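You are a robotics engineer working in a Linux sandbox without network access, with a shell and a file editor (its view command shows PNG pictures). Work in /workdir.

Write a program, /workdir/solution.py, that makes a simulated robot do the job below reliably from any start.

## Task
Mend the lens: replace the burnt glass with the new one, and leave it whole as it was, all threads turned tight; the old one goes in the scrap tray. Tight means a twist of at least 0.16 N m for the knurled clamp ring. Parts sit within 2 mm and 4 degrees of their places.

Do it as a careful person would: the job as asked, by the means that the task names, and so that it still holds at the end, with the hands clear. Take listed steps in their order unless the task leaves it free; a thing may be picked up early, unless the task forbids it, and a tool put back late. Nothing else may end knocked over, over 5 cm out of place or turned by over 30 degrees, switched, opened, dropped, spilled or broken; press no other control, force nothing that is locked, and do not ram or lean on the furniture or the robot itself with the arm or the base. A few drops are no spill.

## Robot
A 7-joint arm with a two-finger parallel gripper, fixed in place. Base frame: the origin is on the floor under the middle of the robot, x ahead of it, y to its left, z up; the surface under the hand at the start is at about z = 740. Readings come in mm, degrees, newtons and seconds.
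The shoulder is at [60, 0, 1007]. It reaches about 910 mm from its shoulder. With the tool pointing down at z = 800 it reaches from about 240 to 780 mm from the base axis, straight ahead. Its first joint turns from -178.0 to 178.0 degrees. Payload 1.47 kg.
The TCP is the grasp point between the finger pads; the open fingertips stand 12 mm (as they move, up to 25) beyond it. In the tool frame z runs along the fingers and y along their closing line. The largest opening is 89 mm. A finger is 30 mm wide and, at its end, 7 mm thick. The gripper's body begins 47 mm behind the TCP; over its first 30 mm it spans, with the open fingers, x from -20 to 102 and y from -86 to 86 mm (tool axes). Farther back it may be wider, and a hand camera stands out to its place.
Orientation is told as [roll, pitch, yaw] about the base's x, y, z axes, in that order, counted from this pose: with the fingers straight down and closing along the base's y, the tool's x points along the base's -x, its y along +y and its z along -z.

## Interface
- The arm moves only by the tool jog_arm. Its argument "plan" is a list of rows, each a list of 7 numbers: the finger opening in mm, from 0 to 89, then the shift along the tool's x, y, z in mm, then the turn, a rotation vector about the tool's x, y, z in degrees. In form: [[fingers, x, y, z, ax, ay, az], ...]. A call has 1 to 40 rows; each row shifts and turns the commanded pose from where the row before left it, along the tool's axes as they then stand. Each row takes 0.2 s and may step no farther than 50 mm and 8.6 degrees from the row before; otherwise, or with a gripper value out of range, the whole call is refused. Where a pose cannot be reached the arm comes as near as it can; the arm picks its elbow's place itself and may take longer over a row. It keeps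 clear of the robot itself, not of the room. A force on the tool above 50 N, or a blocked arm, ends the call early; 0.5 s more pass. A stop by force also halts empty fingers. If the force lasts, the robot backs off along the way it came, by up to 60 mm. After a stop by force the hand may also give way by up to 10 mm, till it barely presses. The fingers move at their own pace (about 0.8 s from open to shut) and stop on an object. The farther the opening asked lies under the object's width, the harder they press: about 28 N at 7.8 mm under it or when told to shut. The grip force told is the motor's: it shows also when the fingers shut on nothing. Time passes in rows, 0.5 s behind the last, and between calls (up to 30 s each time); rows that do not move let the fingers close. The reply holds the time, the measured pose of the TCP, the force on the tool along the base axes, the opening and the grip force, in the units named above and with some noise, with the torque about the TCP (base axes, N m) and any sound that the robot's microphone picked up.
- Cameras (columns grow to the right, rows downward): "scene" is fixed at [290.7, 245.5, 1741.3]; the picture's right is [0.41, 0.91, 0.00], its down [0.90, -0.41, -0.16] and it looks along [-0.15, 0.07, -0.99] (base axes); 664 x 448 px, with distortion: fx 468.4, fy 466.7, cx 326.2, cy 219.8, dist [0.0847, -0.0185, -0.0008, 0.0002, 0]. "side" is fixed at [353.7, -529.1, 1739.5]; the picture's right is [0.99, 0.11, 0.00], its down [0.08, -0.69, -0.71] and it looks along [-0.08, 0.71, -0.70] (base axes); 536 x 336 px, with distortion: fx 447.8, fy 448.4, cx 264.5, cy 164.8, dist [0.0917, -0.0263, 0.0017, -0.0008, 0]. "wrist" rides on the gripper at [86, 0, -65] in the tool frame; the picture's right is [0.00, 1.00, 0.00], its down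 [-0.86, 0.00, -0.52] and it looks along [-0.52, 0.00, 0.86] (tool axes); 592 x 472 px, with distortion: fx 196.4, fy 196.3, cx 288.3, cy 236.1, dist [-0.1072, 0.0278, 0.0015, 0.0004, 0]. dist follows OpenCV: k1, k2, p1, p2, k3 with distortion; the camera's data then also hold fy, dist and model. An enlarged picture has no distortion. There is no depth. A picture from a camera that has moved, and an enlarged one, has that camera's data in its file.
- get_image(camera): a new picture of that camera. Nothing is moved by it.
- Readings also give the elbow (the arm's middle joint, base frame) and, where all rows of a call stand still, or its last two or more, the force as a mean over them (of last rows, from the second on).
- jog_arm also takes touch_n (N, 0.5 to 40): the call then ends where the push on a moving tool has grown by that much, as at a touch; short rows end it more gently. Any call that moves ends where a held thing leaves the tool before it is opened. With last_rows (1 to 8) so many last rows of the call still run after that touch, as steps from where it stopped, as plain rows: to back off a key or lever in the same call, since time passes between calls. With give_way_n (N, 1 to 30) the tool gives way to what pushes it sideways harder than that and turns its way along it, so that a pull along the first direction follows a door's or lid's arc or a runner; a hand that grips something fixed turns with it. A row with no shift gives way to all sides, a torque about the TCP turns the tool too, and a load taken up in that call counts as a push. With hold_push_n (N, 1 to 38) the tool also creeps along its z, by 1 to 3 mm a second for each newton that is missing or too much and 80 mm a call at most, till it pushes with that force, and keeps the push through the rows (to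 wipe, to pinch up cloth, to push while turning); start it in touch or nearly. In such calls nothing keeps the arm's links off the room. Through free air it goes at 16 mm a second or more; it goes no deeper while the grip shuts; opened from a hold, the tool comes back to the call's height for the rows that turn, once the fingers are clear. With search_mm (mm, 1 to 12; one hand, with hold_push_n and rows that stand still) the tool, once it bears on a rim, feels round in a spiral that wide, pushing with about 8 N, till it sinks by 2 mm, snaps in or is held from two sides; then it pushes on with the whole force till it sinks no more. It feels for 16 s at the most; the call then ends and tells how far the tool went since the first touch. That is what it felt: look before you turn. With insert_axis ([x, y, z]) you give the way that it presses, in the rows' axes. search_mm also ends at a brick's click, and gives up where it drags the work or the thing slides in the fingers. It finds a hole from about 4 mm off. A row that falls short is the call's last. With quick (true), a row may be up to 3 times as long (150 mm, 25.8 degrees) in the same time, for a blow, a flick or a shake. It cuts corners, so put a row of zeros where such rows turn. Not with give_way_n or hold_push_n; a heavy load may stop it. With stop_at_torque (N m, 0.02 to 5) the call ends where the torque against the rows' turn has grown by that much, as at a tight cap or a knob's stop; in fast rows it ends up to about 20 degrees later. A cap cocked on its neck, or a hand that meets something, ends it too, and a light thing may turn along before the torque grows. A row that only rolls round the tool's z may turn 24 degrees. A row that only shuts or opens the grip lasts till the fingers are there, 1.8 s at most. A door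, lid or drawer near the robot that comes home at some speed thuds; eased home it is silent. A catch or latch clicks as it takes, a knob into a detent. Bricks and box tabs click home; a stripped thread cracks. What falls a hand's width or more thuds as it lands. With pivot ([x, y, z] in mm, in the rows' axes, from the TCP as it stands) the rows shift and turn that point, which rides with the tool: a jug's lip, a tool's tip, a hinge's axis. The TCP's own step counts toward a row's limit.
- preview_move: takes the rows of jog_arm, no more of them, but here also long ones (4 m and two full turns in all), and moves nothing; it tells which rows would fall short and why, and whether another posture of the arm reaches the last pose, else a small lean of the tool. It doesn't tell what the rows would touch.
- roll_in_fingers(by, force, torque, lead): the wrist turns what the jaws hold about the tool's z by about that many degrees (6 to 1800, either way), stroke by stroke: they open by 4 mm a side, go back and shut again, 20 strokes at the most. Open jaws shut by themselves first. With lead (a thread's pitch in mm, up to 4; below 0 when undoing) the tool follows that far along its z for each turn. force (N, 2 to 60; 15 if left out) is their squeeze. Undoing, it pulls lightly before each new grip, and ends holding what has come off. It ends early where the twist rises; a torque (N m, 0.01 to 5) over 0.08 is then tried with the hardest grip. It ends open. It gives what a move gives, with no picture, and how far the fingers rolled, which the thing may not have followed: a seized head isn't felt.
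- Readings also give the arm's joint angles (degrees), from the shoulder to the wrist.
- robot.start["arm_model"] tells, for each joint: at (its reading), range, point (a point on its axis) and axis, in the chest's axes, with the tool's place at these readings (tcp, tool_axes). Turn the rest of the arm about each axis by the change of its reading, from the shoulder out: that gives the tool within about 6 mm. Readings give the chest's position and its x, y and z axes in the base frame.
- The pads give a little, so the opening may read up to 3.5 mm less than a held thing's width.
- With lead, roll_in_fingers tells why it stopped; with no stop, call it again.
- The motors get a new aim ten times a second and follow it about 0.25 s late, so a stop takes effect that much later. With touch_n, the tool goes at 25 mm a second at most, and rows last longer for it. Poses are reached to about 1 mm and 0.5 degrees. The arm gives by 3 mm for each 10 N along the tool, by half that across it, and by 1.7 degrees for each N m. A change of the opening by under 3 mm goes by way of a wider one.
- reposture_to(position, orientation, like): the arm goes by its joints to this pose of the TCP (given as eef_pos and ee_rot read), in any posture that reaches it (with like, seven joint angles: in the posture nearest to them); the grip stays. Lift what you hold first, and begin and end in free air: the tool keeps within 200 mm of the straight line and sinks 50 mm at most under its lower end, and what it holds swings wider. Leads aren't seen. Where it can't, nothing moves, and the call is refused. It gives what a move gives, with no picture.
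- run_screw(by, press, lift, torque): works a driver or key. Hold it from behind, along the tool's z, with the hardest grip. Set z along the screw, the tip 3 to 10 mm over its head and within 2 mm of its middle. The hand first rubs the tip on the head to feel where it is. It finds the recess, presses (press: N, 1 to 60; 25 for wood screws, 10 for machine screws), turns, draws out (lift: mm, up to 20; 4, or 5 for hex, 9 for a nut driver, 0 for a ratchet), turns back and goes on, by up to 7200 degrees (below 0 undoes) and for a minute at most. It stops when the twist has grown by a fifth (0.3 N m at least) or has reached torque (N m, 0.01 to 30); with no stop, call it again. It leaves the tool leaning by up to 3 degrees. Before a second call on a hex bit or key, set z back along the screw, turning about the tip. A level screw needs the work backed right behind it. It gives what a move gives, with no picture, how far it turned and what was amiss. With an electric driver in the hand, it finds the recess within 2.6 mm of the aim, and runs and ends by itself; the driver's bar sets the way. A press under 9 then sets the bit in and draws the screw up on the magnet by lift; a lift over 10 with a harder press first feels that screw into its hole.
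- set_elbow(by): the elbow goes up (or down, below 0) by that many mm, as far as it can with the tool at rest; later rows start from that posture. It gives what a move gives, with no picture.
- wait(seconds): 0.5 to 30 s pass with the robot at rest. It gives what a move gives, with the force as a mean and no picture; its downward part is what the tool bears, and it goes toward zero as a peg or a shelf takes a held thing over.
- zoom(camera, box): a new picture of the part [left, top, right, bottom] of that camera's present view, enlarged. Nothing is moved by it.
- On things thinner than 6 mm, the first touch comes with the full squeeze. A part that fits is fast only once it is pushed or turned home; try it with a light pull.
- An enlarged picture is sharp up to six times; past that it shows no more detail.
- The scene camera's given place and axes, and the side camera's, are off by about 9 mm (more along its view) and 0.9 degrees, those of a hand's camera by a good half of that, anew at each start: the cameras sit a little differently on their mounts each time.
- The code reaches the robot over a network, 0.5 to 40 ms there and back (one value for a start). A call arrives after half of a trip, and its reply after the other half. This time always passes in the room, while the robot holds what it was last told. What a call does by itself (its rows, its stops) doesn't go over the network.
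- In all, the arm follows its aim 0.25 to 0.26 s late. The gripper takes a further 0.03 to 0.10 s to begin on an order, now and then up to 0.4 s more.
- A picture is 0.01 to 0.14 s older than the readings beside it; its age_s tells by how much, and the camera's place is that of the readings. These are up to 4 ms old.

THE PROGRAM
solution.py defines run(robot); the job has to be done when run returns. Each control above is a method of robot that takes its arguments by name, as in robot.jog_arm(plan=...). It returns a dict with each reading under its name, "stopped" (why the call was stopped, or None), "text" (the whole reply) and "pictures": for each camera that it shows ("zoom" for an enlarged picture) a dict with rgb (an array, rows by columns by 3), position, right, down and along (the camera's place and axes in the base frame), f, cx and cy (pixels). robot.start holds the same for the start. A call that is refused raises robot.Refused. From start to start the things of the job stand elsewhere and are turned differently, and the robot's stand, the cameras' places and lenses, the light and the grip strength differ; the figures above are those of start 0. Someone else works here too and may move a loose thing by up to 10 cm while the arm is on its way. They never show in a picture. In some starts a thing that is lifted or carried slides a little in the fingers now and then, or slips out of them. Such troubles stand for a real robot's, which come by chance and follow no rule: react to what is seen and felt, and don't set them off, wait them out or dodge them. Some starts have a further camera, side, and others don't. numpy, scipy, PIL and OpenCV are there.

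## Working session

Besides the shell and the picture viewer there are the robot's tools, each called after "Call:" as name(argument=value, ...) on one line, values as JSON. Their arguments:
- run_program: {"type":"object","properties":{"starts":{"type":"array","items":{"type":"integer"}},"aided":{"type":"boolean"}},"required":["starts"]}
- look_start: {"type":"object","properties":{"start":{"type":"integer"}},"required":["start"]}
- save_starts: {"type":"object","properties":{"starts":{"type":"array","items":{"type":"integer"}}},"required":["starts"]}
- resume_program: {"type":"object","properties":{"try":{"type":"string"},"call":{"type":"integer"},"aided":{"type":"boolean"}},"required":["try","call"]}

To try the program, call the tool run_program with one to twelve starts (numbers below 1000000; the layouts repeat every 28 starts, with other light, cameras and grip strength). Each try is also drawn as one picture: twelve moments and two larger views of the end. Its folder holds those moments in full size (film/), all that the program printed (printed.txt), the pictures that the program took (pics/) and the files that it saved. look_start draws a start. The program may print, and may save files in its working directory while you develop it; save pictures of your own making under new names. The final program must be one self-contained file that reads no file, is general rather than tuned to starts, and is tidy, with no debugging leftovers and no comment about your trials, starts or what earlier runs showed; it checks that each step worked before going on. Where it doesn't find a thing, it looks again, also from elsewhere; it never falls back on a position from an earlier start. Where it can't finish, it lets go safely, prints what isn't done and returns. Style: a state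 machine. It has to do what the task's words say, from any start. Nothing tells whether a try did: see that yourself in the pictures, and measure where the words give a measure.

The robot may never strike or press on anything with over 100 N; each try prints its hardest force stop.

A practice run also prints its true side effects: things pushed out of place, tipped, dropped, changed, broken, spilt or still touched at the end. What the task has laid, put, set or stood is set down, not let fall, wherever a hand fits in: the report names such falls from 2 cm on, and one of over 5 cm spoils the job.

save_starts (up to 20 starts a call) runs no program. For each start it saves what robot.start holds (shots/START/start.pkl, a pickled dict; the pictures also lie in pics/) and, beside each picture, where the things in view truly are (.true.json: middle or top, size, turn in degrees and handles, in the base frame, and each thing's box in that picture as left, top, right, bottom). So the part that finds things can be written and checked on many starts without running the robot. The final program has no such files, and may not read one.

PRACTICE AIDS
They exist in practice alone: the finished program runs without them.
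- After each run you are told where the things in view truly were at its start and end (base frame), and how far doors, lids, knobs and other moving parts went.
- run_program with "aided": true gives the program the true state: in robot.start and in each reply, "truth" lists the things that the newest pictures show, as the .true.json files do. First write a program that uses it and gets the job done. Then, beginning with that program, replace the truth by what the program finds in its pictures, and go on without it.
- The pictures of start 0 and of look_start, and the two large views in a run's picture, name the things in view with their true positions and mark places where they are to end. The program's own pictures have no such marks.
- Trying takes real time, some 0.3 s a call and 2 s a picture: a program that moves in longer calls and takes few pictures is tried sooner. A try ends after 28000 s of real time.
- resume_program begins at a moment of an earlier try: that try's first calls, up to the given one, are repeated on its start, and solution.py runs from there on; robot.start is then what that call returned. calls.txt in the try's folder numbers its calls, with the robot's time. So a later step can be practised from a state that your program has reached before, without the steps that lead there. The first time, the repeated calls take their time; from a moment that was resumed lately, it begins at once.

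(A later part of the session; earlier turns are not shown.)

```bash
cd /workdir/mine && cat p3.py
```

```text
# ---------------------------------------------------------------------------- the arm

POINTING_DOWN = np.diag([-1.0, 1.0, -1.0])
CAMERA_PLACE = np.array([86.3, 0.0, -65.4])
CAMERA_AXES = np.array([[0, 1, 0], [-0.856, 0, -0.517], [-0.517, 0, 0.856]]).T
WIDEST = 89.0
YAW_RANGE = (-330.0, -25.0)   # the hand's yaw that the last joint allows, from the arm's own heading


def tip_length(opening):
    """How far the fingertips stand beyond the TCP."""
    return np.interp(opening, [0, 30, 46, 60, 70, 89], [24.5, 25.3, 23.8, 21.4, 18.9, 12.5])


@lru_cache(maxsize=None)
def hand_blocks(opening):
    """The hand as blocks of points in the tool frame: fingers, links, body and camera."""
    gap, tip = opening / 2, tip_length(opening)
    fingers = [((-15, gap, tip - 14), (15, gap + 7.5, tip), 4),
               ((-15, gap, tip - 38), (15, gap + 14, tip - 14), 7),
               ((-19, gap - 3, -47), (19, gap + 28, tip - 38), 10),
               ((-20, gap - 10, -100), (20, gap / 2 + 64, -47), 14)]
    mirrored = [((low[0], -high[1], low[2]), (high[0], -low[1], high[2]), step) for low, high, step in fingers]
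    body = [((-40, -62, -230), (40, 62, -68), 25), ((60, -20, -110), (104, 20, -47), 15)]
    return [np.stack(np.meshgrid(*(np.linspace(a, b, int((b - a) / step) + 2) for a, b in zip(low, high))),
                     -1).reshape(-1, 3) for low, high, step in fingers + mirrored + body]


def part_points(part, pose):
    """Points all over a part's outside."""
    first, second = across(pose.axis)
    theta = np.linspace(0, 2 * np.pi, 24, endpoint=False)[:, None]
    spokes = np.cos(theta) * first + np.sin(theta) * second
    return np.concatenate([pose.centre + z * pose.axis + r * spokes
                           for inner, outer, low, high in part.walls for r in (inner, outer) for z in (low, high)])


def hand_axes(yaw, lean=np.eye(3)):
    return turn(yaw * UP) @ lean @ POINTING_DOWN


class Halt(Exception):
    """The job cannot go on."""


class Blocked(Exception):
    """The arm was stopped on its way."""


class Dropped(Exception):
    """The part in hand has left the fingers."""


class Arm:
    """Moves the hand in the base frame and takes its pictures."""

    def __init__(self, robot):
        self.robot = robot
        model = robot.start["arm_model"]
        joints, tcp = np.array(model["point"]), np.array(model["tcp"])
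        self.shoulder = np.array(robot.start["chest position"]) + joints[1]
        self.span = np.linalg.norm(joints[3] - joints[1]) + np.linalg.norm(joints[5] - joints[3])
        self.wrist_back = abs((joints[5] - tcp) @ model["axis"][6])
        self.wrist_aside = np.sqrt(np.sum((joints[5] - tcp) ** 2) - self.wrist_back ** 2)
        self.camera = robot.start["pictures"]["wrist"]
        self.mount = np.zeros(6)
        self.opening = WIDEST
        self.held = None     # the part in the fingers
        self.hold = None     # its pose in the tool frame
        self.read(robot.start)

    def read(self, reply):
        self.reply = reply
        self.place = np.array(reply["eef_pos"], float)
        self.axes = Rotation.from_euler("xyz", reply["ee_rot"], degrees=True).as_matrix() @ POINTING_DOWN
        self.force = np.array(reply.get("mean force", reply["contact_force"]), float)
        return reply

    def bearing(self, place):
        return np.degrees(np.arctan2(place[1] - self.shoulder[1], place[0] - self.shoulder[0]))

    def split(self, place, axes, near=-180.0):
        """A tool orientation as a yaw, on the turn nearest `near` from the arm's heading, and a lean."""
        level = swing(-axes[:, 2], UP) @ axes
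        yaw = np.degrees(np.arctan2(-level[1, 0], -level[0, 0]))
        yaw += 360 * np.round((self.bearing(place) + near - yaw) / 360)
        return yaw, turn(-yaw * UP) @ axes @ POINTING_DOWN

    @property
    def yaw(self):
        return self.split(self.place, self.axes, -180 - self.reply["joint angles"][6])[0]

    def yaws(self, place, step=15.0):
        """The yaws that the hand can take at a place, the nearest to its present one first."""
        low, high = self.bearing(place) + np.array(YAW_RANGE)
        yaws = self.yaw + step * np.arange(-int(360 / step), int(360 / step) + 1)
        return sorted(yaws[(yaws >= low) & (yaws <= high)], key=lambda yaw: abs(yaw - self.yaw))

    def spare_reach(self, place, axes):
        """By how much the arm is longer than a tool pose needs."""
        along = axes[:, 2]
        inward = self.shoulder - (place - self.wrist_back * along)
        aside = unit(inward - (inward @ along) * along)
        return self.span - 4 - np.linalg.norm(inward - self.wrist_aside * aside)

    def line(self, start, end, stride=30.0, sweep=8.0):
        """The tool poses from one (place, axes) to another, never turning through the wrist's stop."""
        here = np.allclose(start[1], self.axes)
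        yaw0, lean0 = self.split(*start, self.yaw - self.bearing(start[0]) if here else -180.0)
        yaw1, lean1 = self.split(*end)
        tilt = Rotation.from_matrix(lean0.T @ lean1).as_rotvec(degrees=True)
        count = int(max(np.linalg.norm(end[0] - start[0]) / stride,
                        (abs(yaw1 - yaw0) + np.linalg.norm(tilt)) / sweep)) + 1
        return [(start[0] + s * (end[0] - start[0]), hand_axes(yaw0 + s * (yaw1 - yaw0), lean0 @ turn(s * tilt)))
                for s in np.arange(1, count + 1) / count]

    def jog(self, rows, **options):
        """Runs rows of shift and turn at the present opening. Gives the reason if they were stopped."""
        for first in range(0, len(rows), 40):
            plan = [[float(self.opening), *map(float, row)] for row in rows[first:first + 40]]
            stopped = self.read(self.robot.jog_arm(plan=plan, **options))["stopped"]
            if self.held is not None and not self.grips(self.held):
                self.held = None
                raise Dropped()
            if stopped:
                return stopped
        return None

    def follow(self, poses, rest=0, **options):
        rows, (place, axes) = [], (self.place, self.axes)
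        for next_place, next_axes in poses:
            rotvec = Rotation.from_matrix(axes.T @ next_axes).as_rotvec(degrees=True)
            rows.append(np.concatenate([axes.T @ (next_place - place), rotvec]))
            place, axes = next_place, next_axes
        return self.jog(rows + [np.zeros(6)] * rest, **options)

    def move(self, place, axes=None, stride=30.0, **options):
        end = (place, self.axes if axes is None else axes)
        return self.follow(self.line((self.place, self.axes), end, stride), **options)

    def settle(self, place, axes, within=0.5, tries=6):
        """Moves to a pose and corrects until what lies between the fingertips is that near to its aim."""
        for attempt in range(tries):
            miss = self.place - place + 18 * (self.axes[:, 2] - axes[:, 2])
            if (np.linalg.norm(miss[:2]) < within and abs(miss[2]) < 0.3 + within
                    and angle_between(self.axes[:, 0], axes[:, 0]) < 1):
                break
            self.move(place, axes, stride=10)
            within += 0.02 * attempt

    def feel(self, shift, force=3.0, stride=1.0):
        """Moves by a shift until the hand meets something. Tells whether it did."""
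        count = int(np.linalg.norm(shift) / stride) + 1
        return self.jog([np.append(self.axes.T @ shift / count, np.zeros(3))] * count, touch_n=force) is not None

    def set_opening(self, opening):
        self.held = None
        if opening != self.opening:
            self.opening = opening
            self.jog([np.zeros(6)] * 2)

    def grips(self, part):
        return -4 < self.reply["grip_width"] - 2 * part.radius < 3 and self.reply["grip_force"] > 5

    def close_on(self, part, pose):
        """Shuts the fingers on a part at that pose. Tells whether they hold it."""
        self.opening = 0.0
        self.jog([np.zeros(6)] * 4)
        if self.grips(part):
            self.held = part
            self.note_hold(pose)
        return self.held is not None

    def note_hold(self, pose):
        self.hold = Pose(self.axes.T @ (pose.centre - self.place), self.axes.T @ pose.axis)

    def held_pose(self):
        return Pose(self.place + self.axes @ self.hold.centre, self.axes @ self.hold.axis)

    def pose_to_hold_at(self, centre, yaw, axis=UP):
        """The tool pose that has the part in hand at that centre and axis."""
        axes = swing(hand_axes(yaw) @ self.hold.axis, axis) @ hand_axes(yaw)
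        return centre - axes @ self.hold.centre, axes

    def load_points(self, place, axes):
        return part_points(self.held, Pose(place + axes @ self.hold.centre, axes @ self.hold.axis))

    def anchored(self, data):
        """A hand camera picture, placed by the TCP reading so that both tell of the same frame."""
        axes = np.array([data["right"], data["down"], data["along"]]).T
        return Picture({**data, "position": self.place + axes @ CAMERA_AXES.T @ CAMERA_PLACE}, self.mount)

    def wide(self):
        """A whole picture from the hand, and the mask of what the hand and its load cover in it."""
        picture = self.anchored(self.robot.get_image(camera="wrist")["pictures"]["wrist"])
        blocks = [self.place + block @ self.axes.T for block in hand_blocks(round(self.reply["grip_width"]))[:-1]]
        if self.held is not None:
            blocks.append(self.load_points(self.place, self.axes))
        mask = np.zeros(picture.rgb.shape[:2], np.uint8)
        for block in blocks:
            ahead = block[(block - picture.place) @ picture.axes[:, 2] > 10]
            if len(ahead) > 2:
                cv2.fillConvexPoly(mask, cv2.convexHull(picture.project(ahead).astype(np.int32)), 255)
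        return picture, cv2.dilate(mask, np.ones((9, 9), np.uint8))

    def zoom(self, point, radius):
        """An enlarged picture of what lies within a radius of a point."""
        right, down, along = (self.axes @ CAMERA_AXES).T
        view = self.anchored({**self.camera, "right": right, "down": down, "along": along})
        half = view.size / view.size[1] * max(radius * view.pixels_per_mm(point), view.size[1] / 12)
        half = np.minimum(half, view.size / 2)
        middle = np.clip(view.project(point), half, view.size - half)
        box = [int(value) for value in (*(middle - half), *(middle + half))]
        return self.anchored(self.robot.zoom(camera="wrist", box=box)["pictures"]["zoom"])


# ---------------------------------------------------------------------------- the bench

PLATE_SIZE, PLATE_TOP = (110.0, 110.0), 8.0
PAD_SIZE, PAD_TOP = (80.0, 80.0), 8.0
TRAY_SIZE, TRAY_TOP, TRAY_FLOOR = (130.0, 100.0), 25.0, 4.0
CARD_LENGTH, CARD_TOP, CARD_DEPTH, CARD_LEAN = 420.0, 265.0, 195.0, 26.0
BARREL = ((46.0, 22.0), (38.0, 56.0), (33.0, 63.0), (27.0, 71.0))   # radius and top of each step
COLLAR_TOP = BARREL[-1][1]
MAP_HALF = 480.0


@dataclass
class Rectangle:
    middle: np.ndarray
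    angle: float
    size: tuple

    def local(self, points):
        return (points - self.middle) @ np.stack([heading(self.angle), heading(self.angle + 90)], 1)

    def outside(self, points):
        """How far points lie outside of it, seen from above; below zero within."""
        return (np.abs(self.local(points)) - np.array(self.size) / 2).max(-1)


class Bench:
    """What is known to stand on the bench."""

    def __init__(self, top):
        self.z = top[2] - CLAMP_RING.seat
        self.lens = np.array([top[0], top[1], self.z])
        self.plate = self.card = self.tray = self.pad = None
        self.parts = {part: self.seat(part) for part in (OLD_GLASS, THRUST_RING, CLAMP_RING)}
        self.grid = self.bare = None

    def seat(self, part):
        return Pose(self.lens + part.seat * UP, UP)

    def view(self, picture, hidden=None, height=0.0):
        return TopView(picture, self.lens, MAP_HALF, self.z + height, hidden=hidden)

    def update(self, picture, hidden):
        """Adds what a wide picture shows of the bare bench and of the large things on it."""
        view = self.view(picture, hidden)
        self.grid = view.points
        self.bare = view.wood if self.bare is None else np.where(view.seen, view.wood, self.bare)
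        self.card = self.card or self.spot_card(view)
        view = self.view(picture, hidden, PLATE_TOP)
        if self.plate is None:
            score, _, angle = view.best_rectangle(view.grey, view.wood, PLATE_SIZE, self.lens, 0)
            self.plate = Rectangle(self.lens, angle, PLATE_SIZE) if score > 1.1 else None
        rubber = view.dark & view.grey
        likeness = view.ring_mean(rubber, 0, 38) * view.ring_mean(view.wood, 58, 66)
        likeness *= self.before_card(view.points) & (np.linalg.norm(view.points - self.lens, axis=-1) > 70)
        for _, near in view.peaks(likeness, 0.3, count=2, apart=60):
            score, middle, angle = view.best_rectangle(rubber, view.wood, PAD_SIZE, near, 16)
            if score > 1.5:
                self.pad = Rectangle(middle, angle, PAD_SIZE)
                break
        self.update_tray(picture, hidden)

    def update_tray(self, picture, hidden):
        """Looks for the tray: it stands where the picture is red at the height of both its foot and its rim."""
        foot, rim = (self.view(picture, hidden, height) for height in (1, TRAY_TOP - 1))
        red = foot.red & rim.red
        other = (foot.seen & ~foot.red) | (rim.seen & ~rim.red)
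        unknown = 0.5 * ~(red | other)
        for _, near in rim.peaks(rim.ring_mean(red, 0, 60), 0.3, count=1):
            score, middle, angle = rim.best_rectangle(red + unknown, other + unknown, TRAY_SIZE, near, 30)
            if score > 1.55:
                self.tray = Rectangle(middle, angle, TRAY_SIZE)

    def spot_card(self, view):
        """The instruction card's ground plan, from the line where its white foot meets the wood."""
        paper = (view.grey & (view.bright > 0)).astype(np.float32)
        wood = view.wood.astype(np.float32)
        along, behind = np.meshgrid(np.arange(-380, 381, 4.0), np.arange(40, 190, 2.0))
        origin = (self.lens - view.points[0, 0])[:2]
        best = (0.5, None)
        for angle in np.arange(0, 360, 1.5):
            cos, sin, _ = heading(angle)
            offsets = np.stack([behind * cos - along * sin, behind * sin + along * cos], -1)
            cells = (origin + offsets) / view.step
            foot = sample(paper, cells)[3:] * sample(wood, cells)[:-3]
            score = cv2.blur(foot, (int(CARD_LENGTH / 4), 1), borderType=cv2.BORDER_CONSTANT)
            score = score[:-1] + score[1:]
            row, column = np.unravel_index(score.argmax(), score.shape)
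            if score[row, column] > best[0]:
                middle = self.lens + np.append(offsets[row + 2, column], 0) + CARD_DEPTH / 2 * heading(angle)
                best = (score[row, column], Rectangle(middle, angle, (CARD_DEPTH, CARD_LENGTH)))
        return best[1]

    def before_card(self, points):
        """Which points are neither under the card nor in the strip where it shows in pictures."""
        if self.card is None:
            return np.ones(points.shape[:-1], bool)
        behind, aside = np.moveaxis(self.card.local(points), -1, 0)
        behind = behind + CARD_DEPTH / 2
        return (behind < 0) | (np.abs(aside) > CARD_LENGTH / 2 + 0.5 * behind)

    def clearance(self, points, skip=()):
        """The distance of each point from the nearest thing on the bench but the parts to skip."""
        z = points[:, 2] - self.z
        gaps = [z]
        from_lens = np.linalg.norm((points - self.lens)[:, :2], axis=1)
        gaps += [np.maximum(from_lens - radius, z - top) for radius, top in BARREL]
        if self.plate is not None:
            screws = np.linalg.norm(np.abs(self.plate.local(points)) - 44, axis=1) - 5.5
            gaps += [np.maximum(self.plate.outside(points), z - PLATE_TOP), np.maximum(screws, z - PLATE_TOP - 6)]
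        if self.pad is not None:
            gaps.append(np.maximum(self.pad.outside(points), z - PAD_TOP))
        if self.tray is not None:
            outside = self.tray.outside(points)
            gaps += [np.maximum(np.abs(outside + 2) - 5, z - TRAY_TOP), np.maximum(outside, z - TRAY_FLOOR)]
        if self.card is not None:
            behind = self.card.local(points)[:, 0] + CARD_DEPTH / 2
            slope = np.array([np.sin(np.radians(CARD_LEAN)), -np.cos(np.radians(CARD_LEAN))])
            gaps.append(np.max([z * slope[0] + behind * slope[1], self.card.outside(points), z - CARD_TOP], axis=0) - 4)
        for part, pose in self.parts.items():
            if part not in skip:
                along = (points - pose.centre) @ pose.axis
                aside = np.linalg.norm(points - pose.centre - along[:, None] * pose.axis, axis=1)
                gaps.append(np.maximum(aside - part.radius, np.abs(along + part.height / 2) - part.height / 2))
        return np.min(gaps, axis=0)

    def bare_spots(self, part):
        """Places to set a part down: roomy, far from the bench's edge and near the lens. The best first."""
        bare = cv2.morphologyEx(self.bare.astype(np.uint8), cv2.MORPH_CLOSE, np.ones((3, 3), np.uint8))
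        bare = cv2.morphologyEx(bare, cv2.MORPH_OPEN, np.ones((5, 5), np.uint8))
        room = 2.0 * cv2.distanceTransform(bare, cv2.DIST_L2, 5)[::5, ::5]
        points = self.grid[::5, ::5]
        for thing in (self.tray, self.pad, self.card):
            if thing is not None:
                room = np.minimum(room, thing.outside(points))
        for other, pose in self.parts.items():
            if other is not part:
                room = np.minimum(room, np.linalg.norm((points - pose.centre)[..., :2], axis=-1) - other.radius - 15)
        score = np.minimum(room, 75) - 0.2 * np.linalg.norm(points - self.lens, axis=-1)
        roomy = (room > part.radius + 12) & self.before_card(points)
        return points[roomy][np.argsort(-score[roomy])]

    def block(self, point, radius):
        self.bare &= np.linalg.norm((self.grid - point)[..., :2], axis=-1) > radius

    def spot_part(self, part, picture, hidden=None):
        """Places in a wide picture that look like the top of that part, as (score, point)."""
        view = self.view(picture, hidden, part.height + 2)
        if part is THRUST_RING:
            score = 2 * view.ring_mean(view.green, 0, 24)
        elif part is CLAMP_RING:
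            score = view.ring_mean(view.dark, 0, 30) - view.ring_mean(view.dark, 45, 52)
            if self.pad is not None:
                score[self.pad.outside(view.points) < -15] *= 0.5
        else:
            rim = view.seen * view.greyness * np.clip(view.bright + 0.6, 0, 0.8) / 0.8
            score = 2.5 * (view.ring_mean(rim, 19, 23.5) - 0.6 * view.ring_mean(rim, 10, 16)
                           - 0.6 * view.ring_mean(rim, 27, 32))
        score[~self.before_card(view.points)] = 0
        return view.peaks(score, 0.3, apart=40)
```

```bash
cd /workdir/mine && cat p4.py
```

```text
# ---------------------------------------------------------------------------- the job

THREAD_PITCH = 1.6
THREAD_LENGTH = 5.0     # how far the clamp ring stands above its seat where its thread begins
TIGHT = 0.24            # the twist to reach: half as much again as is asked
HOVER = 30.0            # how far the fingertips wait above a grip
FINGER_ROOM = 14.0      # how much wider than a part the fingers open
LEAST_SUPPORT = 0.42

# Places to look from: (direction from the lens, counted from the arm's heading; distance; height)
VIEWPOINTS = ((180, 100, 285), (90, 40, 190), (270, 40, 190), (135, 190, 200), (225, 190, 200),
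              (100, 260, 200), (260, 260, 200), (180, 230, 230))


class Goal(Enum):
    ASIDE = "set aside"
    TRAY = "laid in the scrap tray"
    LENS = "fitted to the lens"


STEPS = ((CLAMP_RING, Goal.ASIDE), (THRUST_RING, Goal.ASIDE), (OLD_GLASS, Goal.TRAY),
         (NEW_GLASS, Goal.LENS), (THRUST_RING, Goal.LENS), (CLAMP_RING, Goal.LENS))


class State(Enum):
    FIND_LENS = auto()
    CALIBRATE = auto()
    SURVEY = auto()
    APPROACH = auto()
    SEARCH = auto()
    GRASP = auto()
    UNSCREW = auto()
    CARRY = auto()
    SET_DOWN = auto()
    INSERT = auto()
    SCREW_ON = auto()
    CHECK = auto()
    INSPECT = auto()
    DONE = auto()


class Job:
    """The state machine. Each state is the method of the same name, and gives the next state."""

    def __init__(self, robot):
        self.robot = robot
        self.arm = Arm(robot)
        self.bench = None
        self.lens_guess = None
        self.steps = list(STEPS)
        self.target = None        # the pose that the part in hand is to rest at
        self.bad_yaws = []        # the hand's yaws at which a grip has failed in the present step
        self.visits = Counter()   # how often each state was entered in the present step

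    @property
    def part(self):
        return self.steps[0][0]

    @property
    def goal(self):
        return self.steps[0][1]

    def run(self):
        state = State.FIND_LENS
        try:
            while state is not State.DONE:
                self.visits[state] += 1
                if self.visits[state] > 8:
                    raise Halt(f"too many tries in state {state.name}")
                try:
                    state = getattr(self, state.name.lower())()
                except Dropped:
                    print(f"The {self.part.name} slipped out of the fingers.")
                    self.bench.parts.pop(self.part, None)
                    state = State.SEARCH
                except Blocked:
                    self.arm.move(self.arm.place + 20 * UP, stride=10, touch_n=10.0)
        except (Halt, Dropped, self.robot.Refused) as reason:
            self.give_up(reason)

    # ------------------------------------------------------------------------ moving and looking

    def room(self, place, axes, opening, skip=()):
        """How far the hand at a tool pose is from everything, less a margin that grows from the fingertips up."""
        points = np.concatenate(hand_blocks(round(opening)))
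        margins = np.clip(0.15 * (tip_length(opening) - 14 - points[:, 2]), 0, 8)
        gaps = self.bench.clearance(place + points @ axes.T, skip) - margins
        return min(gaps.min(), self.arm.spare_reach(place, axes))

    def headroom(self, place, axes):
        """By how much a tool pose must be raised for the hand and its load to travel through it."""
        arm, lift = self.arm, 0.0
        points = place + np.concatenate(hand_blocks(round(arm.reply["grip_width"]))) @ axes.T
        if arm.held is not None:
            points = np.concatenate([points, arm.load_points(place, axes)])
        while True:
            lifted = points + lift * UP
            lack = max(9 - self.bench.clearance(lifted).min(), self.bench.z + 42 - lifted[:, 2].min())
            if lack <= 0:
                return lift
            lift += max(lack, 3.0)

    def travel(self, place, axes):
        """Goes to a tool pose or, where that lies low, to above it; lifted on the way to clear everything."""
        arm = self.arm
        line = [(arm.place, arm.axes)] + arm.line((arm.place, arm.axes), (place, axes), stride=15)
        heights = np.array([pose[0][2] + self.headroom(*pose) for pose in line])
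        heights = np.minimum(np.maximum.accumulate(heights), np.maximum.accumulate(heights[::-1])[::-1])
        last = heights[-1]
        heights = maximum_filter1d(heights, 3)
        corners = [(np.append(pose[0][:2], z), pose[1]) for pose, z in zip(line + line[-1:], [*heights, last])]
        poses = []
        for start, end in zip(line[:1] + corners, corners):
            count = int(np.linalg.norm(end[0] - start[0]) / 20) + 1
            poses += [(start[0] + (end[0] - start[0]) * k / count, end[1]) for k in range(1, count + 1)]
        if arm.follow(poses, rest=1):
            raise Blocked()

    def look(self, part, guesses, reach):
        """The pose of a part that lies within `reach` of one of the guesses, if an enlarged picture shows it."""
        picture = self.arm.zoom(guesses[0].centre - part.height / 3 * UP, part.radius + reach + 12)
        pose = fit_part(picture, part, guesses, reach)
        return pose if pose.support > LEAST_SUPPORT and looks_like(part, picture, pose) else None

    def look_near(self, part, pose, reach):
        """Looks for a part about a pose, lying flat or propped up on something."""
        tilted = [Pose(pose.centre + 3 * UP, turn(14 * heading(angle)) @ UP) for angle in range(0, 360, 45)]
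        return self.look(part, [pose, Pose(pose.centre, UP), Pose(pose.centre + 7 * UP, UP)] + tilted, reach)

    def viewpoints(self):
        """Takes the hand to one place after another from where the bench is in view."""
        arm, bench = self.arm, self.bench
        for direction, distance, height in VIEWPOINTS:
            direction += arm.bearing(bench.lens)
            place = bench.lens + distance * heading(direction) + height * UP
            yaw = min(arm.yaws(place, 5), key=lambda yaw: (angle_between(heading(yaw + 180), heading(direction)), -yaw))
            if self.room(place, hand_axes(yaw), WIDEST) > 5:
                self.travel(place, hand_axes(yaw))
                yield

    def spot(self, part, picture, hidden):
        """Tries the likely places of a wide picture for a loose part. Tells whether it is found."""
        for _, point in self.bench.spot_part(part, picture, hidden):
            pose = self.look_near(part, Pose(point - 2 * UP, UP), 18)
            if pose is not None:
                self.bench.parts[part] = pose
                return True
        return False

    def in_lens(self, part, pose, rise=0.0):
        """Whether a pose is the part's place in the lens, or at most that far above it."""
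        miss = pose.centre - self.bench.seat(part).centre
        return np.linalg.norm(miss[:2]) < 1.3 and -1.8 < miss[2] < 1.8 + rise and pose.tilt < 3.5

    def in_tray(self, pose):
        tray = self.bench.tray
        return tray.outside(pose.centre) < -15 and pose.centre[2] < self.bench.z + TRAY_TOP and pose.tilt < 10

    # ------------------------------------------------------------------------ getting ready

    def find_lens(self):
        """Aims the hand camera at what looks like the lens, and else scans all round."""
        arm = self.arm
        sightings = [sighting for data in self.robot.start["pictures"].values()
                     for sighting in spot_lens(Picture(data), NOMINAL_BENCH)]
        guesses = [point for _, point in sorted(sightings, key=lambda sighting: -sighting[0])
                   if 250 < np.linalg.norm((point - arm.shoulder)[:2]) < 760]
        top = NOMINAL_BENCH + CLAMP_RING.seat
        guesses += [np.append((arm.shoulder + 560 * heading(arm.bearing(arm.place) + angle))[:2], top)
                    for angle in (-40, -75, 0, 40)]
        for guess in guesses:
            bearing = arm.bearing(guess)
            arm.move(guess - 100 * heading(bearing) + 200 * UP, hand_axes(bearing - 30))
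            for _, point in spot_lens(arm.wide()[0], NOMINAL_BENCH):
                pose = self.look(CLAMP_RING, [Pose(point, UP)], 25)
                if pose is not None and pose.tilt < 10:
                    self.lens_guess = point
                    return State.CALIBRATE
        raise Halt("the lens was not found")

    def calibrate(self):
        """Views the clamp ring from all round and feels its top: that gives the lens's place and the camera's."""
        arm, top = self.arm, self.lens_guess
        bearing = arm.bearing(top)
        pictures, poses = [], []
        for yaw, height in ((-30, 100), (-30, 45), (-110, 45), (-190, 45), (-190, 95), (-270, 45)):
            arm.move(top + height * UP, hand_axes(bearing + yaw), stride=20, rest=1)
            picture = arm.zoom(top - 10 * UP, 52)
            pose = fit_part(picture, CLAMP_RING, [Pose(top + dz * UP, UP) for dz in (-12, 0, 12)], 20, level=True)
            if pose.support > LEAST_SUPPORT:
                pictures.append(picture)
                poses.append(pose)
        if len(poses) < 4:
            return State.FIND_LENS
        top = np.mean([pose.centre for pose in poses], axis=0)
        gap = 2 * THRUST_RING.radius
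        arm.set_opening(gap)
        arm.settle(top + (tip_length(gap) + 14) * UP, arm.axes, within=1)
        if not arm.feel(-28 * UP):
            raise Halt("the top of the lens was not felt")
        felt = arm.place[2] - tip_length(gap)
        arm.move(arm.place + 25 * UP)
        arm.set_opening(WIDEST)
        mount, pose = solve_mount(pictures, poses, felt)
        if pose.support < LEAST_SUPPORT:
            return State.FIND_LENS
        arm.mount = mount
        self.bench = Bench(pose.centre)
        return State.SURVEY

    def survey(self):
        """Maps the bench, and makes sure of the tray and the new glass before the lens is opened."""
        bench = self.bench
        for _ in self.viewpoints():
            picture, hidden = self.arm.wide()
            bench.update(picture, hidden)
            if (NEW_GLASS in bench.parts or self.spot(NEW_GLASS, picture, hidden)) and bench.tray is not None:
                return State.APPROACH
        raise Halt(f"the {'scrap tray' if bench.tray is None else NEW_GLASS.name} was not found")

    # ------------------------------------------------------------------------ picking up

    def plan_grip(self, part, pose):
        """The tool pose and opening to take a part with, and the room that this leaves the hand."""
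        arm, width = self.arm, 2 * part.radius
        seated = self.in_lens(part, pose, THREAD_LENGTH)
        yaws = arm.yaws(pose.centre)
        if part is CLAMP_RING and seated:
            yaws = sorted(yaws)[2:]
        yaws.sort(key=lambda yaw: sum(abs((yaw - bad + 90) % 180 - 90) < 25 for bad in self.bad_yaws))
        bite = part.bite - (1.7 if seated and part is THRUST_RING else 0)   # keeps the pads off the glass below
        options = sorted(product(enumerate(yaws), (0, 10, -10, 20, -20, 30, -30), (FINGER_ROOM, 6)),
                         key=lambda option: option[0][0] + 2 * abs(option[1]) - 2 * option[2])
        wanted = 0.5 if seated else 3.0
        best = (-np.inf,)
        for (_, yaw), pitch, spare in options:
            axes = swing(UP, pose.axis) @ hand_axes(yaw) @ turn([0, pitch, 0])
            place = pose.centre - (bite - 0.1 * abs(pitch)) * pose.axis - tip_length(width) * axes[:, 2]
            above = place - (HOVER + part.bite) * axes[:, 2]
            sight = np.linspace(above + axes @ CAMERA_PLACE, pose.centre, 12)[:-2]
            room = min(self.room(place, axes, width, [part]), self.room(place, axes, width + spare, [part]),
                       self.room(above, axes, width + spare), self.bench.clearance(sight, [part]).min())
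            if room > best[0]:
                best = (room, place, axes, width + spare)
            if room >= wanted:
                break
        return best

    def approach(self):
        """Goes to just above the part and looks at it from there."""
        arm, part = self.arm, self.part
        expected = self.bench.parts[part]
        _, place, axes, opening = self.plan_grip(part, expected)
        arm.set_opening(opening)
        self.travel(place - (HOVER + part.bite) * axes[:, 2], axes)
        pose = self.look(part, [expected], 8) or self.look_near(part, expected, 25)
        if pose is None:
            del self.bench.parts[part]
            return State.SEARCH
        self.bench.parts[part] = self.bench.seat(part) if self.in_lens(part, pose) else pose
        moved = np.linalg.norm(pose.centre - expected.centre) > 6 or angle_between(pose.axis, expected.axis) > 6
        return State.APPROACH if moved else State.GRASP

    def search(self):
        """Looks for a part that is not where it was: from here first, then from all round."""
        arm, bench, part = self.arm, self.bench, self.part
        arm.set_opening(WIDEST)
        arm.move(arm.place + max(0, bench.z + 170 - arm.place[2]) * UP, stride=15)
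        for _ in chain([None], self.viewpoints()):
            picture, hidden = arm.wide()
            bench.update(picture, hidden)
            if self.spot(part, picture, hidden):
                return State.APPROACH
            pose = self.look_near(part, Pose(bench.seat(part).centre + 3 * UP, UP), 18)
            if pose is not None:
                bench.parts[part] = pose
                return State.APPROACH
        raise Halt(f"the {part.name} was not found")

    def grasp(self):
        """Takes the part and lifts it, if it comes freely."""
        arm, part = self.arm, self.part
        pose = self.bench.parts[part]
        room, place, axes, opening = self.plan_grip(part, pose)
        if room < 0:
            raise Halt(f"the fingers cannot get at the {part.name}")
        if angle_between(axes[:, 0], arm.axes[:, 0]) > 10:
            self.travel(place - (HOVER + part.bite) * axes[:, 2], axes)
        if not self.take(part, pose, place, axes, opening):
            self.bad_yaws.append(arm.yaw)
            return State.APPROACH
        if self.comes_away():
            return State.CARRY
        if part is CLAMP_RING:
            return State.UNSCREW
        raise Halt(f"the {part.name} is stuck")

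    def take(self, part, pose, place, axes, opening):
        """Lowers the fingers round a part and shuts them. Backs off if they do not hold it."""
        arm = self.arm
        arm.set_opening(opening)
        if not any(arm.move(place - back * axes[:, 2], axes, stride=4, touch_n=4.0) for back in (part.bite + 5, 0)):
            arm.settle(place, axes)
            if arm.close_on(part, pose):
                return True
            arm.set_opening(opening)
        arm.move(place - HOVER * axes[:, 2], stride=10)
        return False

    def comes_away(self):
        """Pulls lightly at the part in hand. If it stays fast, the hand goes back to rest."""
        arm, start = self.arm, self.arm.place
        if arm.feel(8 * UP, force=7.0):
            arm.move(start)
            return False
        self.bench.parts.pop(arm.held, None)
        return True

    # ------------------------------------------------------------------------ the thread

    def twist(self, angle, step, **options):
        """Turns the clamp ring along its thread; clockwise, to tighten it, for an angle above zero."""
        arm, pivot = self.arm, self.arm.held_pose().centre
        angles = np.linspace(0, angle, int(np.ceil(abs(angle) / step)) + 1)[1:]
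        return arm.follow([(pivot + turn(-a * UP) @ (arm.place - pivot) - THREAD_PITCH * a / 360 * UP,
                            turn(-a * UP) @ arm.axes) for a in angles], **options)

    def swing_left(self, tighten):
        """How far the wrist can still turn."""
        yaw = self.arm.yaw - self.arm.bearing(self.arm.place)
        return yaw - YAW_RANGE[0] if tighten else YAW_RANGE[1] - yaw

    def regrip(self, tighten):
        """Lets go of the clamp ring and takes it again with the wrist turned back."""
        arm, width = self.arm, 2 * CLAMP_RING.radius
        pose = Pose(np.append(self.bench.lens[:2], arm.held_pose().centre[2]), UP)
        self.bench.parts[CLAMP_RING] = pose
        arm.set_opening(width + FINGER_ROOM)
        place = pose.centre + (tip_length(width) - CLAMP_RING.bite) * UP
        axes = hand_axes(arm.bearing(place) + (YAW_RANGE[1] - 25 if tighten else YAW_RANGE[0] + 25))
        arm.settle(place, axes)
        if not arm.close_on(CLAMP_RING, pose):
            raise Dropped()

    def unscrew(self):
        """Turns the clamp ring back, stroke by stroke, until it comes off."""
        for _ in range(9):
            if self.swing_left(tighten=False) < 120:
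                self.regrip(tighten=False)
            self.twist(-10, 2.0)
            if self.twist(25 - self.swing_left(tighten=False), 7.0):
                raise Halt("the clamp ring does not turn")
            if self.comes_away():
                return State.CARRY
        raise Halt("the clamp ring does not come off")

    def twist_felt(self):
        """The steady twist on the ring in hand."""
        return np.mean([self.arm.read(self.robot.wait(seconds=0.5))["moment"][2] for _ in range(5)])

    def screw_on(self):
        """Turns the clamp ring down stroke by stroke, and then in small steps until it is tight."""
        arm = self.arm
        for _ in range(8):
            if self.swing_left(tighten=True) < 100:
                self.regrip(tighten=True)
            arm.move(arm.place - 1.0 * UP)
            if self.twist(min(self.swing_left(tighten=True) - 55, 200), 5.0, stop_at_torque=0.1):
                break
        else:
            return State.CARRY if self.comes_away() else State.SCREW_ON
        for _ in range(16):
            twist = self.twist_felt()
            if twist >= TIGHT:
                self.let_go(arm.held_pose())
                return State.CHECK
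            self.twist(np.clip(80 * (TIGHT - twist), 2, 6), 2.0)
        return State.SCREW_ON

    # ------------------------------------------------------------------------ putting down

    def targets(self):
        """The poses that the part in hand may rest at, the best first."""
        bench, part = self.bench, self.part
        if self.goal is Goal.LENS:
            return [Pose(bench.seat(part).centre + THREAD_LENGTH * (part is CLAMP_RING) * UP, UP)]
        if self.goal is Goal.ASIDE:
            return [Pose(point + part.height * UP, UP) for point in bench.bare_spots(part)[:60]]
        tray, outward = bench.tray, self.arm.bearing(bench.tray.middle)
        middle = np.append(tray.middle[:2], bench.z + TRAY_FLOOR + part.height)
        shifts = sorted(product((0, -14, 14, -28, 28), (0, -14, 14)), key=np.linalg.norm)
        return [Pose(middle + along * heading(tray.angle) + aside * heading(tray.angle + 90)
                     + part.radius * np.sin(np.radians(lean)) * UP, turn(-lean * heading(outward + 90)) @ UP)
                for lean in (0, 8, 16) for along, aside in shifts]

    def plan_release(self):
        """The best target that leaves the hand room to let go, with the hand's yaw there."""
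        arm, part = self.arm, self.part
        wanted = 0.0 if self.goal is Goal.LENS else 2.0
        for target in self.targets():
            yaws = arm.yaws(target.centre)
            if part is CLAMP_RING and self.goal is Goal.LENS:
                yaws = sorted(yaws)[::-1][1:]
            for yaw in yaws:
                place, axes = arm.pose_to_hold_at(target.centre, yaw, target.axis)
                if min(self.room(place, axes, 2 * part.radius), self.room(place + 40 * UP, axes, 2 * part.radius),
                       self.room(place, axes, 2 * part.radius + FINGER_ROOM)) >= wanted:
                    return target, yaw
        return None, None

    def measure_hold(self):
        """Sees how the part sits in the fingers. Tells whether the picture showed it."""
        arm = self.arm
        expected = arm.held_pose()
        guesses = [Pose(expected.centre + depth * arm.axes[:, 2], turn(pitch * arm.axes[:, 1]) @ expected.axis)
                   for depth in (0, 6, -4) for pitch in (0, 10, -10)]
        pose = self.look(arm.held, guesses, 10)
        if pose is None or abs((pose.centre - arm.place) @ arm.axes[:, 1]) > 3:
            return False
        arm.note_hold(pose)
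        return True

    def carry(self):
        """Takes the part to above its target, and checks there how it is held."""
        arm, part = self.arm, self.part
        if self.goal is Goal.ASIDE:
            self.travel(arm.place, arm.axes)
            self.bench.update(*arm.wide())
        self.target, yaw = self.plan_release()
        if self.target is None:
            if self.goal is Goal.ASIDE:
                raise Halt(f"there is no room to set the {part.name} down")
            self.steps.insert(0, (part, Goal.ASIDE))
            return State.CARRY
        self.travel(*arm.pose_to_hold_at(self.target.centre + (part.sunk + 16) * UP, yaw, self.target.axis))
        if self.goal is Goal.TRAY:
            self.bench.update_tray(*arm.wide())
            target, _ = self.plan_release()
            if target is None or np.linalg.norm(target.centre - self.target.centre) > 10:
                return State.CARRY
            self.target = target
        if not self.measure_hold() and self.goal is Goal.LENS:
            self.steps.insert(0, (part, Goal.ASIDE))
            return State.CARRY
        return State.INSERT if self.goal is Goal.LENS else State.SET_DOWN

    def excess(self):
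        """How far the part in hand stands above its target."""
        return self.arm.held_pose().centre[2] - self.target.centre[2]

    def let_go(self, pose):
        """Opens the fingers round a part that rests at that pose, and draws the hand back."""
        arm, part = self.arm, self.arm.held
        arm.set_opening(2 * part.radius + FINGER_ROOM)
        self.bench.parts[part] = pose
        arm.move(arm.place - (HOVER + part.bite) * arm.axes[:, 2], stride=8, rest=1)

    def set_down(self):
        """Lowers the part until it rests on the bench or in the tray."""
        arm = self.arm
        place, axes = arm.pose_to_hold_at(self.target.centre + 5 * UP, arm.yaw, self.target.axis)
        arm.move(np.append(place[:2], arm.place[2]), axes, stride=10)
        if not arm.move(place, axes, stride=3, touch_n=3.0) and arm.feel(-12 * UP):
            self.let_go(arm.held_pose())
            return State.CHECK
        self.bench.block(self.target.centre, 30)
        return State.CARRY

    def insert(self):
        """Lowers the part into the lens. If it lands on a rim, it feels for the opening."""
        arm, part = self.arm, self.part
        entry = part.sunk - THREAD_LENGTH * (part is CLAMP_RING) + 2.5
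        arm.settle(*arm.pose_to_hold_at(self.target.centre + entry * UP, arm.yaw))
        touched = arm.feel(-(entry + 3) * UP, force=4.0)
        if touched and 1.5 < self.excess() < 7:
            arm.jog([np.zeros(6)] * 3, hold_push_n=8.0, search_mm=2.5)
        if not touched or self.excess() > 1.5:
            return State.CARRY
        if part is CLAMP_RING:
            return State.SCREW_ON
        centred = np.append(self.target.centre[:2], arm.held_pose().centre[2] + 0.4)
        arm.settle(*arm.pose_to_hold_at(centred, arm.yaw), within=0.3, tries=10)
        self.let_go(arm.held_pose())
        return State.CHECK

    def check(self):
        """Looks whether the part has ended where it should; if not, it is taken up again."""
        bench, part = self.bench, self.part
        pose = self.look(part, [bench.parts[part]], 8) or self.look_near(part, bench.parts[part], 25)
        if pose is None:
            del bench.parts[part]
            return State.SEARCH
        bench.parts[part] = bench.seat(part) if self.in_lens(part, pose) else pose
        if (self.goal is Goal.LENS and not self.in_lens(part, pose)
                or self.goal is Goal.TRAY and not self.in_tray(pose)):
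            return State.APPROACH
        print(f"The {part.name} is {self.goal.value}.")
        if self.steps[0] in STEPS:
            self.visits.clear()
        self.bad_yaws.clear()
        self.steps.pop(0)
        return State.APPROACH if self.steps else State.INSPECT

    # ------------------------------------------------------------------------ ending

    def inspect(self):
        """Takes the hand clear, and sees that the burnt glass still lies in the tray."""
        arm, bench = self.arm, self.bench
        arm.set_opening(WIDEST)
        scrap = bench.parts[OLD_GLASS]
        bearing = arm.bearing(scrap.centre)
        self.travel(scrap.centre - 70 * heading(bearing) + 150 * UP, hand_axes(bearing - 40))
        bench.update_tray(*arm.wide())
        pose = self.look_near(OLD_GLASS, scrap, 20)
        if pose is None or not self.in_tray(pose):
            self.steps.append((OLD_GLASS, Goal.TRAY))
            return State.SEARCH
        print("The lens is mended.")
        return State.DONE

    def give_up(self, reason):
        """Sets down what is held, takes the hand clear and tells what is left to do."""
        arm, left = self.arm, [step for step in self.steps if step in STEPS]
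        with suppress(Halt, Blocked, Dropped, self.robot.Refused):
            if arm.held is not None and arm.held not in self.bench.parts:
                self.steps.insert(0, (arm.held, Goal.ASIDE))
                self.carry()
        with suppress(Dropped, self.robot.Refused):
            if arm.held is not None:
                arm.feel((self.bench.z - arm.held_pose().centre[2]) * UP, stride=2)
                self.let_go(arm.held_pose())
        with suppress(self.robot.Refused):
            arm.move(arm.place + 60 * UP, stride=10)
        print(f"Stopped: {reason}.")
        for part, goal in left:
            print(f"Not done: the {part.name} is not {goal.value}.")


def run(robot):
    Job(robot).run()
```

```bash
cd /workdir/mine; cat build.sh; cat tail.py; cat fl.py; cat devlib.py; cat sm.py; cat fs.py; ls; ls ../runs
```

```text
#!/bin/bash
cd /workdir/mine; cat p1.py p2.py p3.py p4.py > vis.py
if [ "$1" = final ]; then cp vis.py ../solution.py; else cat vis.py tail.py > ../solution.py; fi
python3 -c "import ast;ast.parse(open('/workdir/solution.py').read())"; python3 -m pyflakes vis.py 2>/dev/null; wc -l vis.py


# ======================================================================= DEV ONLY
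import pickle as _pk, time as _time, traceback as _tb
_LOG = open("log.txt", "w"); _REC = []; _TRUTH = {}
def _log(*a):
    print(*a, file=_LOG, flush=True)
_print = print
def print(*a, **k):
    _print(*a, **k)
    if not k: _log("PRINT", *a)
_NAMES = {"new glass": "new glass", "burnt glass": "burnt glass", "thrust ring": "green thrust ring", "clamp ring": "knurled clamp ring"}
class _Proxy:
    def __init__(s, robot):
        s.r = robot; s.start = robot.start; s.Refused = robot.Refused; s.n = 0; s.note(robot.start)
    def note(s, r):
        for t in r.get("truth") or []:
            old = _TRUTH.get(t["name"]); _TRUTH[t["name"]] = t
            if old and "centre" in t and (np.abs(np.array(old["centre"]) - t["centre"]).max() > 1.5 or abs(old.get("tilt", 0) - t.get("tilt", 0)) > 1):
                _log("      TRUTH", t["name"], old["centre"], "->", t["centre"], "tilt", t.get("tilt"), "yaw", t.get("yaw"))
    def __getattr__(s, name):
        f = getattr(s.r, name)
        def call(**k):
            r = f(**k); s.n += 1
            opts = {a: b for a, b in k.items() if a != "plan"}
            if "plan" in k:
                P = np.array(k["plan"]); opts["rows"] = len(P); opts["g"] = float(P[-1, 0]); opts["d"] = np.round(P[:, 1:].sum(0), 1).tolist()
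            if "eef_pos" in r and name != "get_image":
                ex = [l for l in r["text"].split("\n") if not l.startswith(("chest", "elbow", "t:", "eef_pos", "ee_rot", "contact_force", "moment", "grip_", "joint", "mean force"))]
                _log(f"  {s.n} {name[:4]} {opts} t{r['t']} p{r['eef_pos']} r{r['ee_rot']} F{r.get('mean force', r['contact_force'])} Mz{r['moment'][2]} w{r['grip_width']} g{r['grip_force']} j7 {r['joint angles'][6]}", " | ".join(e[:150] for e in ex))
            else:
                _log(f"  {s.n} {name} {opts}")
            s.note(r)
            return r
        return call
_fit = fit_part
def fit_part(picture, part, guesses, reach, level=False, tries=3):
    t = _time.process_time(); pose = _fit(picture, part, guesses, reach, level, tries)
    T = _TRUTH.get(_NAMES[part.name]); mid = pose.centre - pose.axis * part.height / 2
    ok = looks_like(part, picture, pose)
    _log(f"    FIT {part.name} top {np.round(pose.centre, 2)} tilt {pose.tilt:.1f} sup {pose.support:.2f} like {ok} dguess {np.round(pose.centre - guesses[0].centre, 1)} cpu {_time.process_time() - t:.1f}",
         f"err {np.round(mid - T['centre'], 1)} ttilt {T.get('tilt')}" if T else "")
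    _REC.append(dict(n=_P[0].n, part=part.name, jpg=cv2.imencode(".png", picture.rgb.astype(np.uint8))[1], pic={k: v for k, v in vars(picture).items() if k != "rgb"},
                     guesses=[(g.centre, g.axis) for g in guesses], reach=reach, pose=(pose.centre, pose.axis, pose.support), truth=T, tcp=(_J[0].arm.place, _J[0].arm.axes), held=_J[0].arm.held is not None, w=_J[0].arm.reply["grip_width"]))
    return pose
_P = []; _J = []; _WIDE = []
_wide = Arm.wide
def _w(self):
    picture, hidden = _wide(self)
    _WIDE.append(dict(n=_P[0].n, jpg=cv2.imencode(".png", picture.rgb.astype(np.uint8))[1], pic={k: v for k, v in vars(picture).items() if k != "rgb"}, hidden=cv2.imencode(".png", hidden)[1],
                      truth=dict(_TRUTH), lens=_J[0].bench and _J[0].bench.lens, tcp=(self.place, self.axes)))
    return picture, hidden
Arm.wide = _w
def _wrap(name):
    f = getattr(Job, name)
    def g(self):
        _log(f"STATE {name} {self.steps[0][0].name if self.steps else ''} {self.steps[0][1].name if self.steps else ''} cpu {_time.process_time():.0f}")
        out = f(self)
        if name == "calibrate" and self.bench: _log("    LENS", np.round(self.bench.lens, 2), "mount", np.round(self.arm.mount, 2))
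        if name in ("survey", "carry", "search"): _log("    BENCH", *[(n, r and (np.round(r.middle[:2]).tolist(), float(r.angle))) for n, r in vars(self.bench).items() if n in ("plate", "pad", "tray", "card")])
        if name == "carry" and self.arm.hold: _log("    HOLD", np.round(self.arm.hold.centre, 2), np.round(self.arm.hold.axis, 3), "target", self.target and np.round(self.target.centre, 1))
        return out
    setattr(Job, name, g)
for _s in State:
    if _s is not State.DONE: _wrap(_s.name.lower())
def run(robot):
    _P.append(_Proxy(robot)); _J.append(Job(_P[0]))
    try:
        _J[0].run()
    except Exception:
        _log(_tb.format_exc()); _print(_tb.format_exc())
    _pk.dump(_WIDE, open("wide.pkl", "wb")); _pk.dump(_REC, open("fits.pkl", "wb"))
import sys,pickle; sys.path.insert(0,'/workdir/mine')
import numpy as np, cv2, vis as S, devlib as D
PARTS={p.name:p for p in (S.NEW_GLASS,S.OLD_GLASS,S.THRUST_RING,S.CLAMP_RING)}
def load(run):
    R=pickle.load(open(f'/workdir/runs/{run}/fits.pkl','rb'))
    for r in R:
        p=S.Picture.__new__(S.Picture); vars(p).update(r['pic']); p.rgb=cv2.imdecode(r['jpg'],1).astype(np.float32)
        r['P']=p; r['part']=PARTS[r['part']]; r['pose']=S.Pose(*r['pose']); r['guesses']=[S.Pose(*g) for g in r['guesses']]
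    return R
def show(R,out='/workdir/mine/a.png',cols=4,w=370,h=295):
    ims=[]
    for r in R:
        im=D.draw(S,r['P'],r['part'],r['pose']); cv2.putText(im,f"{r['n']} {r['part'].name} {r['pose'].support:.2f}",(5,25),0,0.8,(0,255,255),2); ims.append(im)
    D.grid(ims,cols,out,w,h)
if __name__=='__main__':
    R=load(sys.argv[1]); ns=[int(x) for x in sys.argv[2:]]
    show([r for r in R if not ns or r['n'] in ns][:20])
import numpy as np, cv2
def anchored(e):
    d=dict(e['pic']); C=np.array([d['right'],d['down'],d['along']]).T
    M=np.array([[0,1,0],[-0.856,0,-0.517],[-0.517,0,0.856]])
    d['position']=e['p']+C@(M@np.array([86.3,0,-65.4])); return d
def draw(S,pic,part,pose):
    im=np.clip(pic.rgb[...,::-1],0,255).astype(np.uint8).copy()
    o,t,w=S.outline(part,pose,pic.place)
    for u in pic.project(pose.centre+o): cv2.circle(im,(int(round(u[0]*16)),int(round(u[1]*16))),16,(255,0,255),-1,cv2.LINE_AA,4)
    return im
def grid(ims,cols,out,w=444,h=354):
    ims=[cv2.resize(i,(w,h),interpolation=cv2.INTER_AREA) for i in ims]
    while len(ims)%cols: ims.append(ims[0]*0)
    cv2.imwrite(out,np.vstack([np.hstack(ims[i:i+cols]) for i in range(0,len(ims),cols)]))
def rim_stats(S,items,rims,reach=1.2):
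    """items: (picture, pose). Radial edge offsets (mm) per rim and sector (0 = towards the eye)."""
    for r,z in rims:
        rows={}
        for pic,pose in items:
            img=S.contrast_image(pic,1,0.9)
            e=pic.place-pose.centre; e1=S.unit(e-(e@pose.axis)*pose.axis); e2=np.cross(pose.axis,e1)
            th=np.radians(np.arange(0,360,5.)); rad=np.cos(th)[:,None]*e1+np.sin(th)[:,None]*e2
            d=np.arange(-reach,reach+.01,0.05)
            c=S.sample(img,pic.project(pose.centre+z*pose.axis+rad[:,None]*(r+d)[:,None]))
            g=np.linalg.norm(c[:,4:]-c[:,:-4],axis=2); k=g.argmax(1)
            for t,kk,gg in zip(np.degrees(th),k,g.max(1)): rows.setdefault(int(min(t,360-t)//30.01),[]).append((d[kk+2],gg))
        print((r,z),' '.join(f'{np.median(np.array(v)[:,0]):+.2f}±{np.std(np.array(v)[:,0]):.2f}/{np.median(np.array(v)[:,1]):.0f}' for k,v in sorted(rows.items())))
import sys,re,glob,numpy as np
for f in sorted(sum([glob.glob(f'/workdir/runs/{p}*/log.txt') for p in sys.argv[1:]],[])):
    L=open(f).read().split('\n')
    st=' '.join(l.split()[1] if l.startswith('STATE') else 'SLIP' for l in L if l.startswith('STATE') or 'slipped' in l)
    for a,b in (('find_lens calibrate survey','[I]'),('approach grasp carry set_down check','[A]'),('approach grasp carry insert check','[L]'),('approach grasp unscrew carry set_down check','[U]'),('approach grasp carry insert screw_on check','[S]')): st=st.replace(a,b)
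    lens=[np.array(re.search(r'LENS \[(.*?)\]',l)[1].split(),float) for l in L if 'LENS [' in l]
    offs=[];cur=''
    for l in L:
        if l.startswith('STATE'): cur=l
        if 'FIT' in l and cur.startswith('STATE check') and ' LENS' in cur and lens:
            p=np.array(re.search(r'top \[(.*?)\]',l)[1].split(),float); offs.append(f'{np.linalg.norm(p[:2]-lens[-1][:2]):.1f}')
    mz=[float(re.search(r'Mz(\S+)',l)[1]) for l in L if ' wait ' in l][-5:]
    holds=[np.array((lambda m:m[1]+' '+m[2])(re.search(r'HOLD \[(.*?)\] \[(.*?)\]',l)).split(),float) for l in L if 'HOLD' in l]
    odd=[f'{h[0]:.1f},{h[2]:.1f},{np.degrees(h[3]):.0f}°' for h in holds if abs(h[0])>2 or abs(h[3])>0.06 or min(abs(h[2]-15.7),abs(h[2]))>2.8]
    F=max([np.abs(np.array(m[1].split(','),float)).max() for l in L if (m:=re.search(r' F\[(.*?)\]',l))] or [0])
    print(f.split('/')[-2],st,'| off',*offs,'| Mz',np.round(np.mean(mz),2) if mz else None,'| F',F,'| odd',*odd,'| ERR' if any('Traceback' in l for l in L) else '')
import sys,re,glob,numpy as np
from collections import defaultdict
D=defaultdict(list)
for f in sorted(sum([glob.glob(f'/workdir/runs/{p}*/log.txt') for p in sys.argv[1:]],[])):
    st=''
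    for l in open(f):
        if l.startswith('STATE'): st=l.split()[1]
        m=re.match(r'\s+FIT (\w+ \w+) top .* tilt (\S+) sup (\S+) like (\w+).*?(?:err \[(.*)\] ttilt (\d+))?$',l)
        if m:
            e=np.array(m[5].split(),float) if m[5] else np.zeros(3)
            D[(st,m[1])].append((float(m[3]),m[4]=='True',*e,float(m[2])-float(m[6] or m[2])))
            if (float(m[3])<0.6 or m[4]!='True' or (st not in('calibrate','find_lens') and np.abs(e).max()>2)): print(f.split('/')[-2],st,l.strip()[:170])
for k,v in sorted(D.items()):
    v=np.array(v); g=v[(v[:,0]>0.42)&(v[:,1]>0)]
    if len(g): print(k,len(v),'sup min/med',g[:,0].min(),np.median(g[:,0]),'err mean',np.round(g[:,2:].mean(0),1),'sd',np.round(g[:,2:].std(0),1))
a.png
b.png
build.sh
devlib.py
fl.py
fs.py
lg.sh
lib0.py
m.py
p1.py
p2.py
p3.py
p4.py
sm.py
t1.py
tail.py
v0.py
vis.py
002_start0
003_start10
004_start10
005_start10
006_start10
007_start10
008_start2
009_start28
009_start29
009_start33
009_start34
009_start35
009_start37
009_start40
009_start41
011_start28
012_start28
013_start29
013_start30
013_start31
013_start32
013_start33
013_start34
013_start35
013_start36
014_start37
014_start38
014_start39
014_start40
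014_start41
014_start56
014_start57
014_start58
014_start59
014_start60
014_start61
014_start62
```

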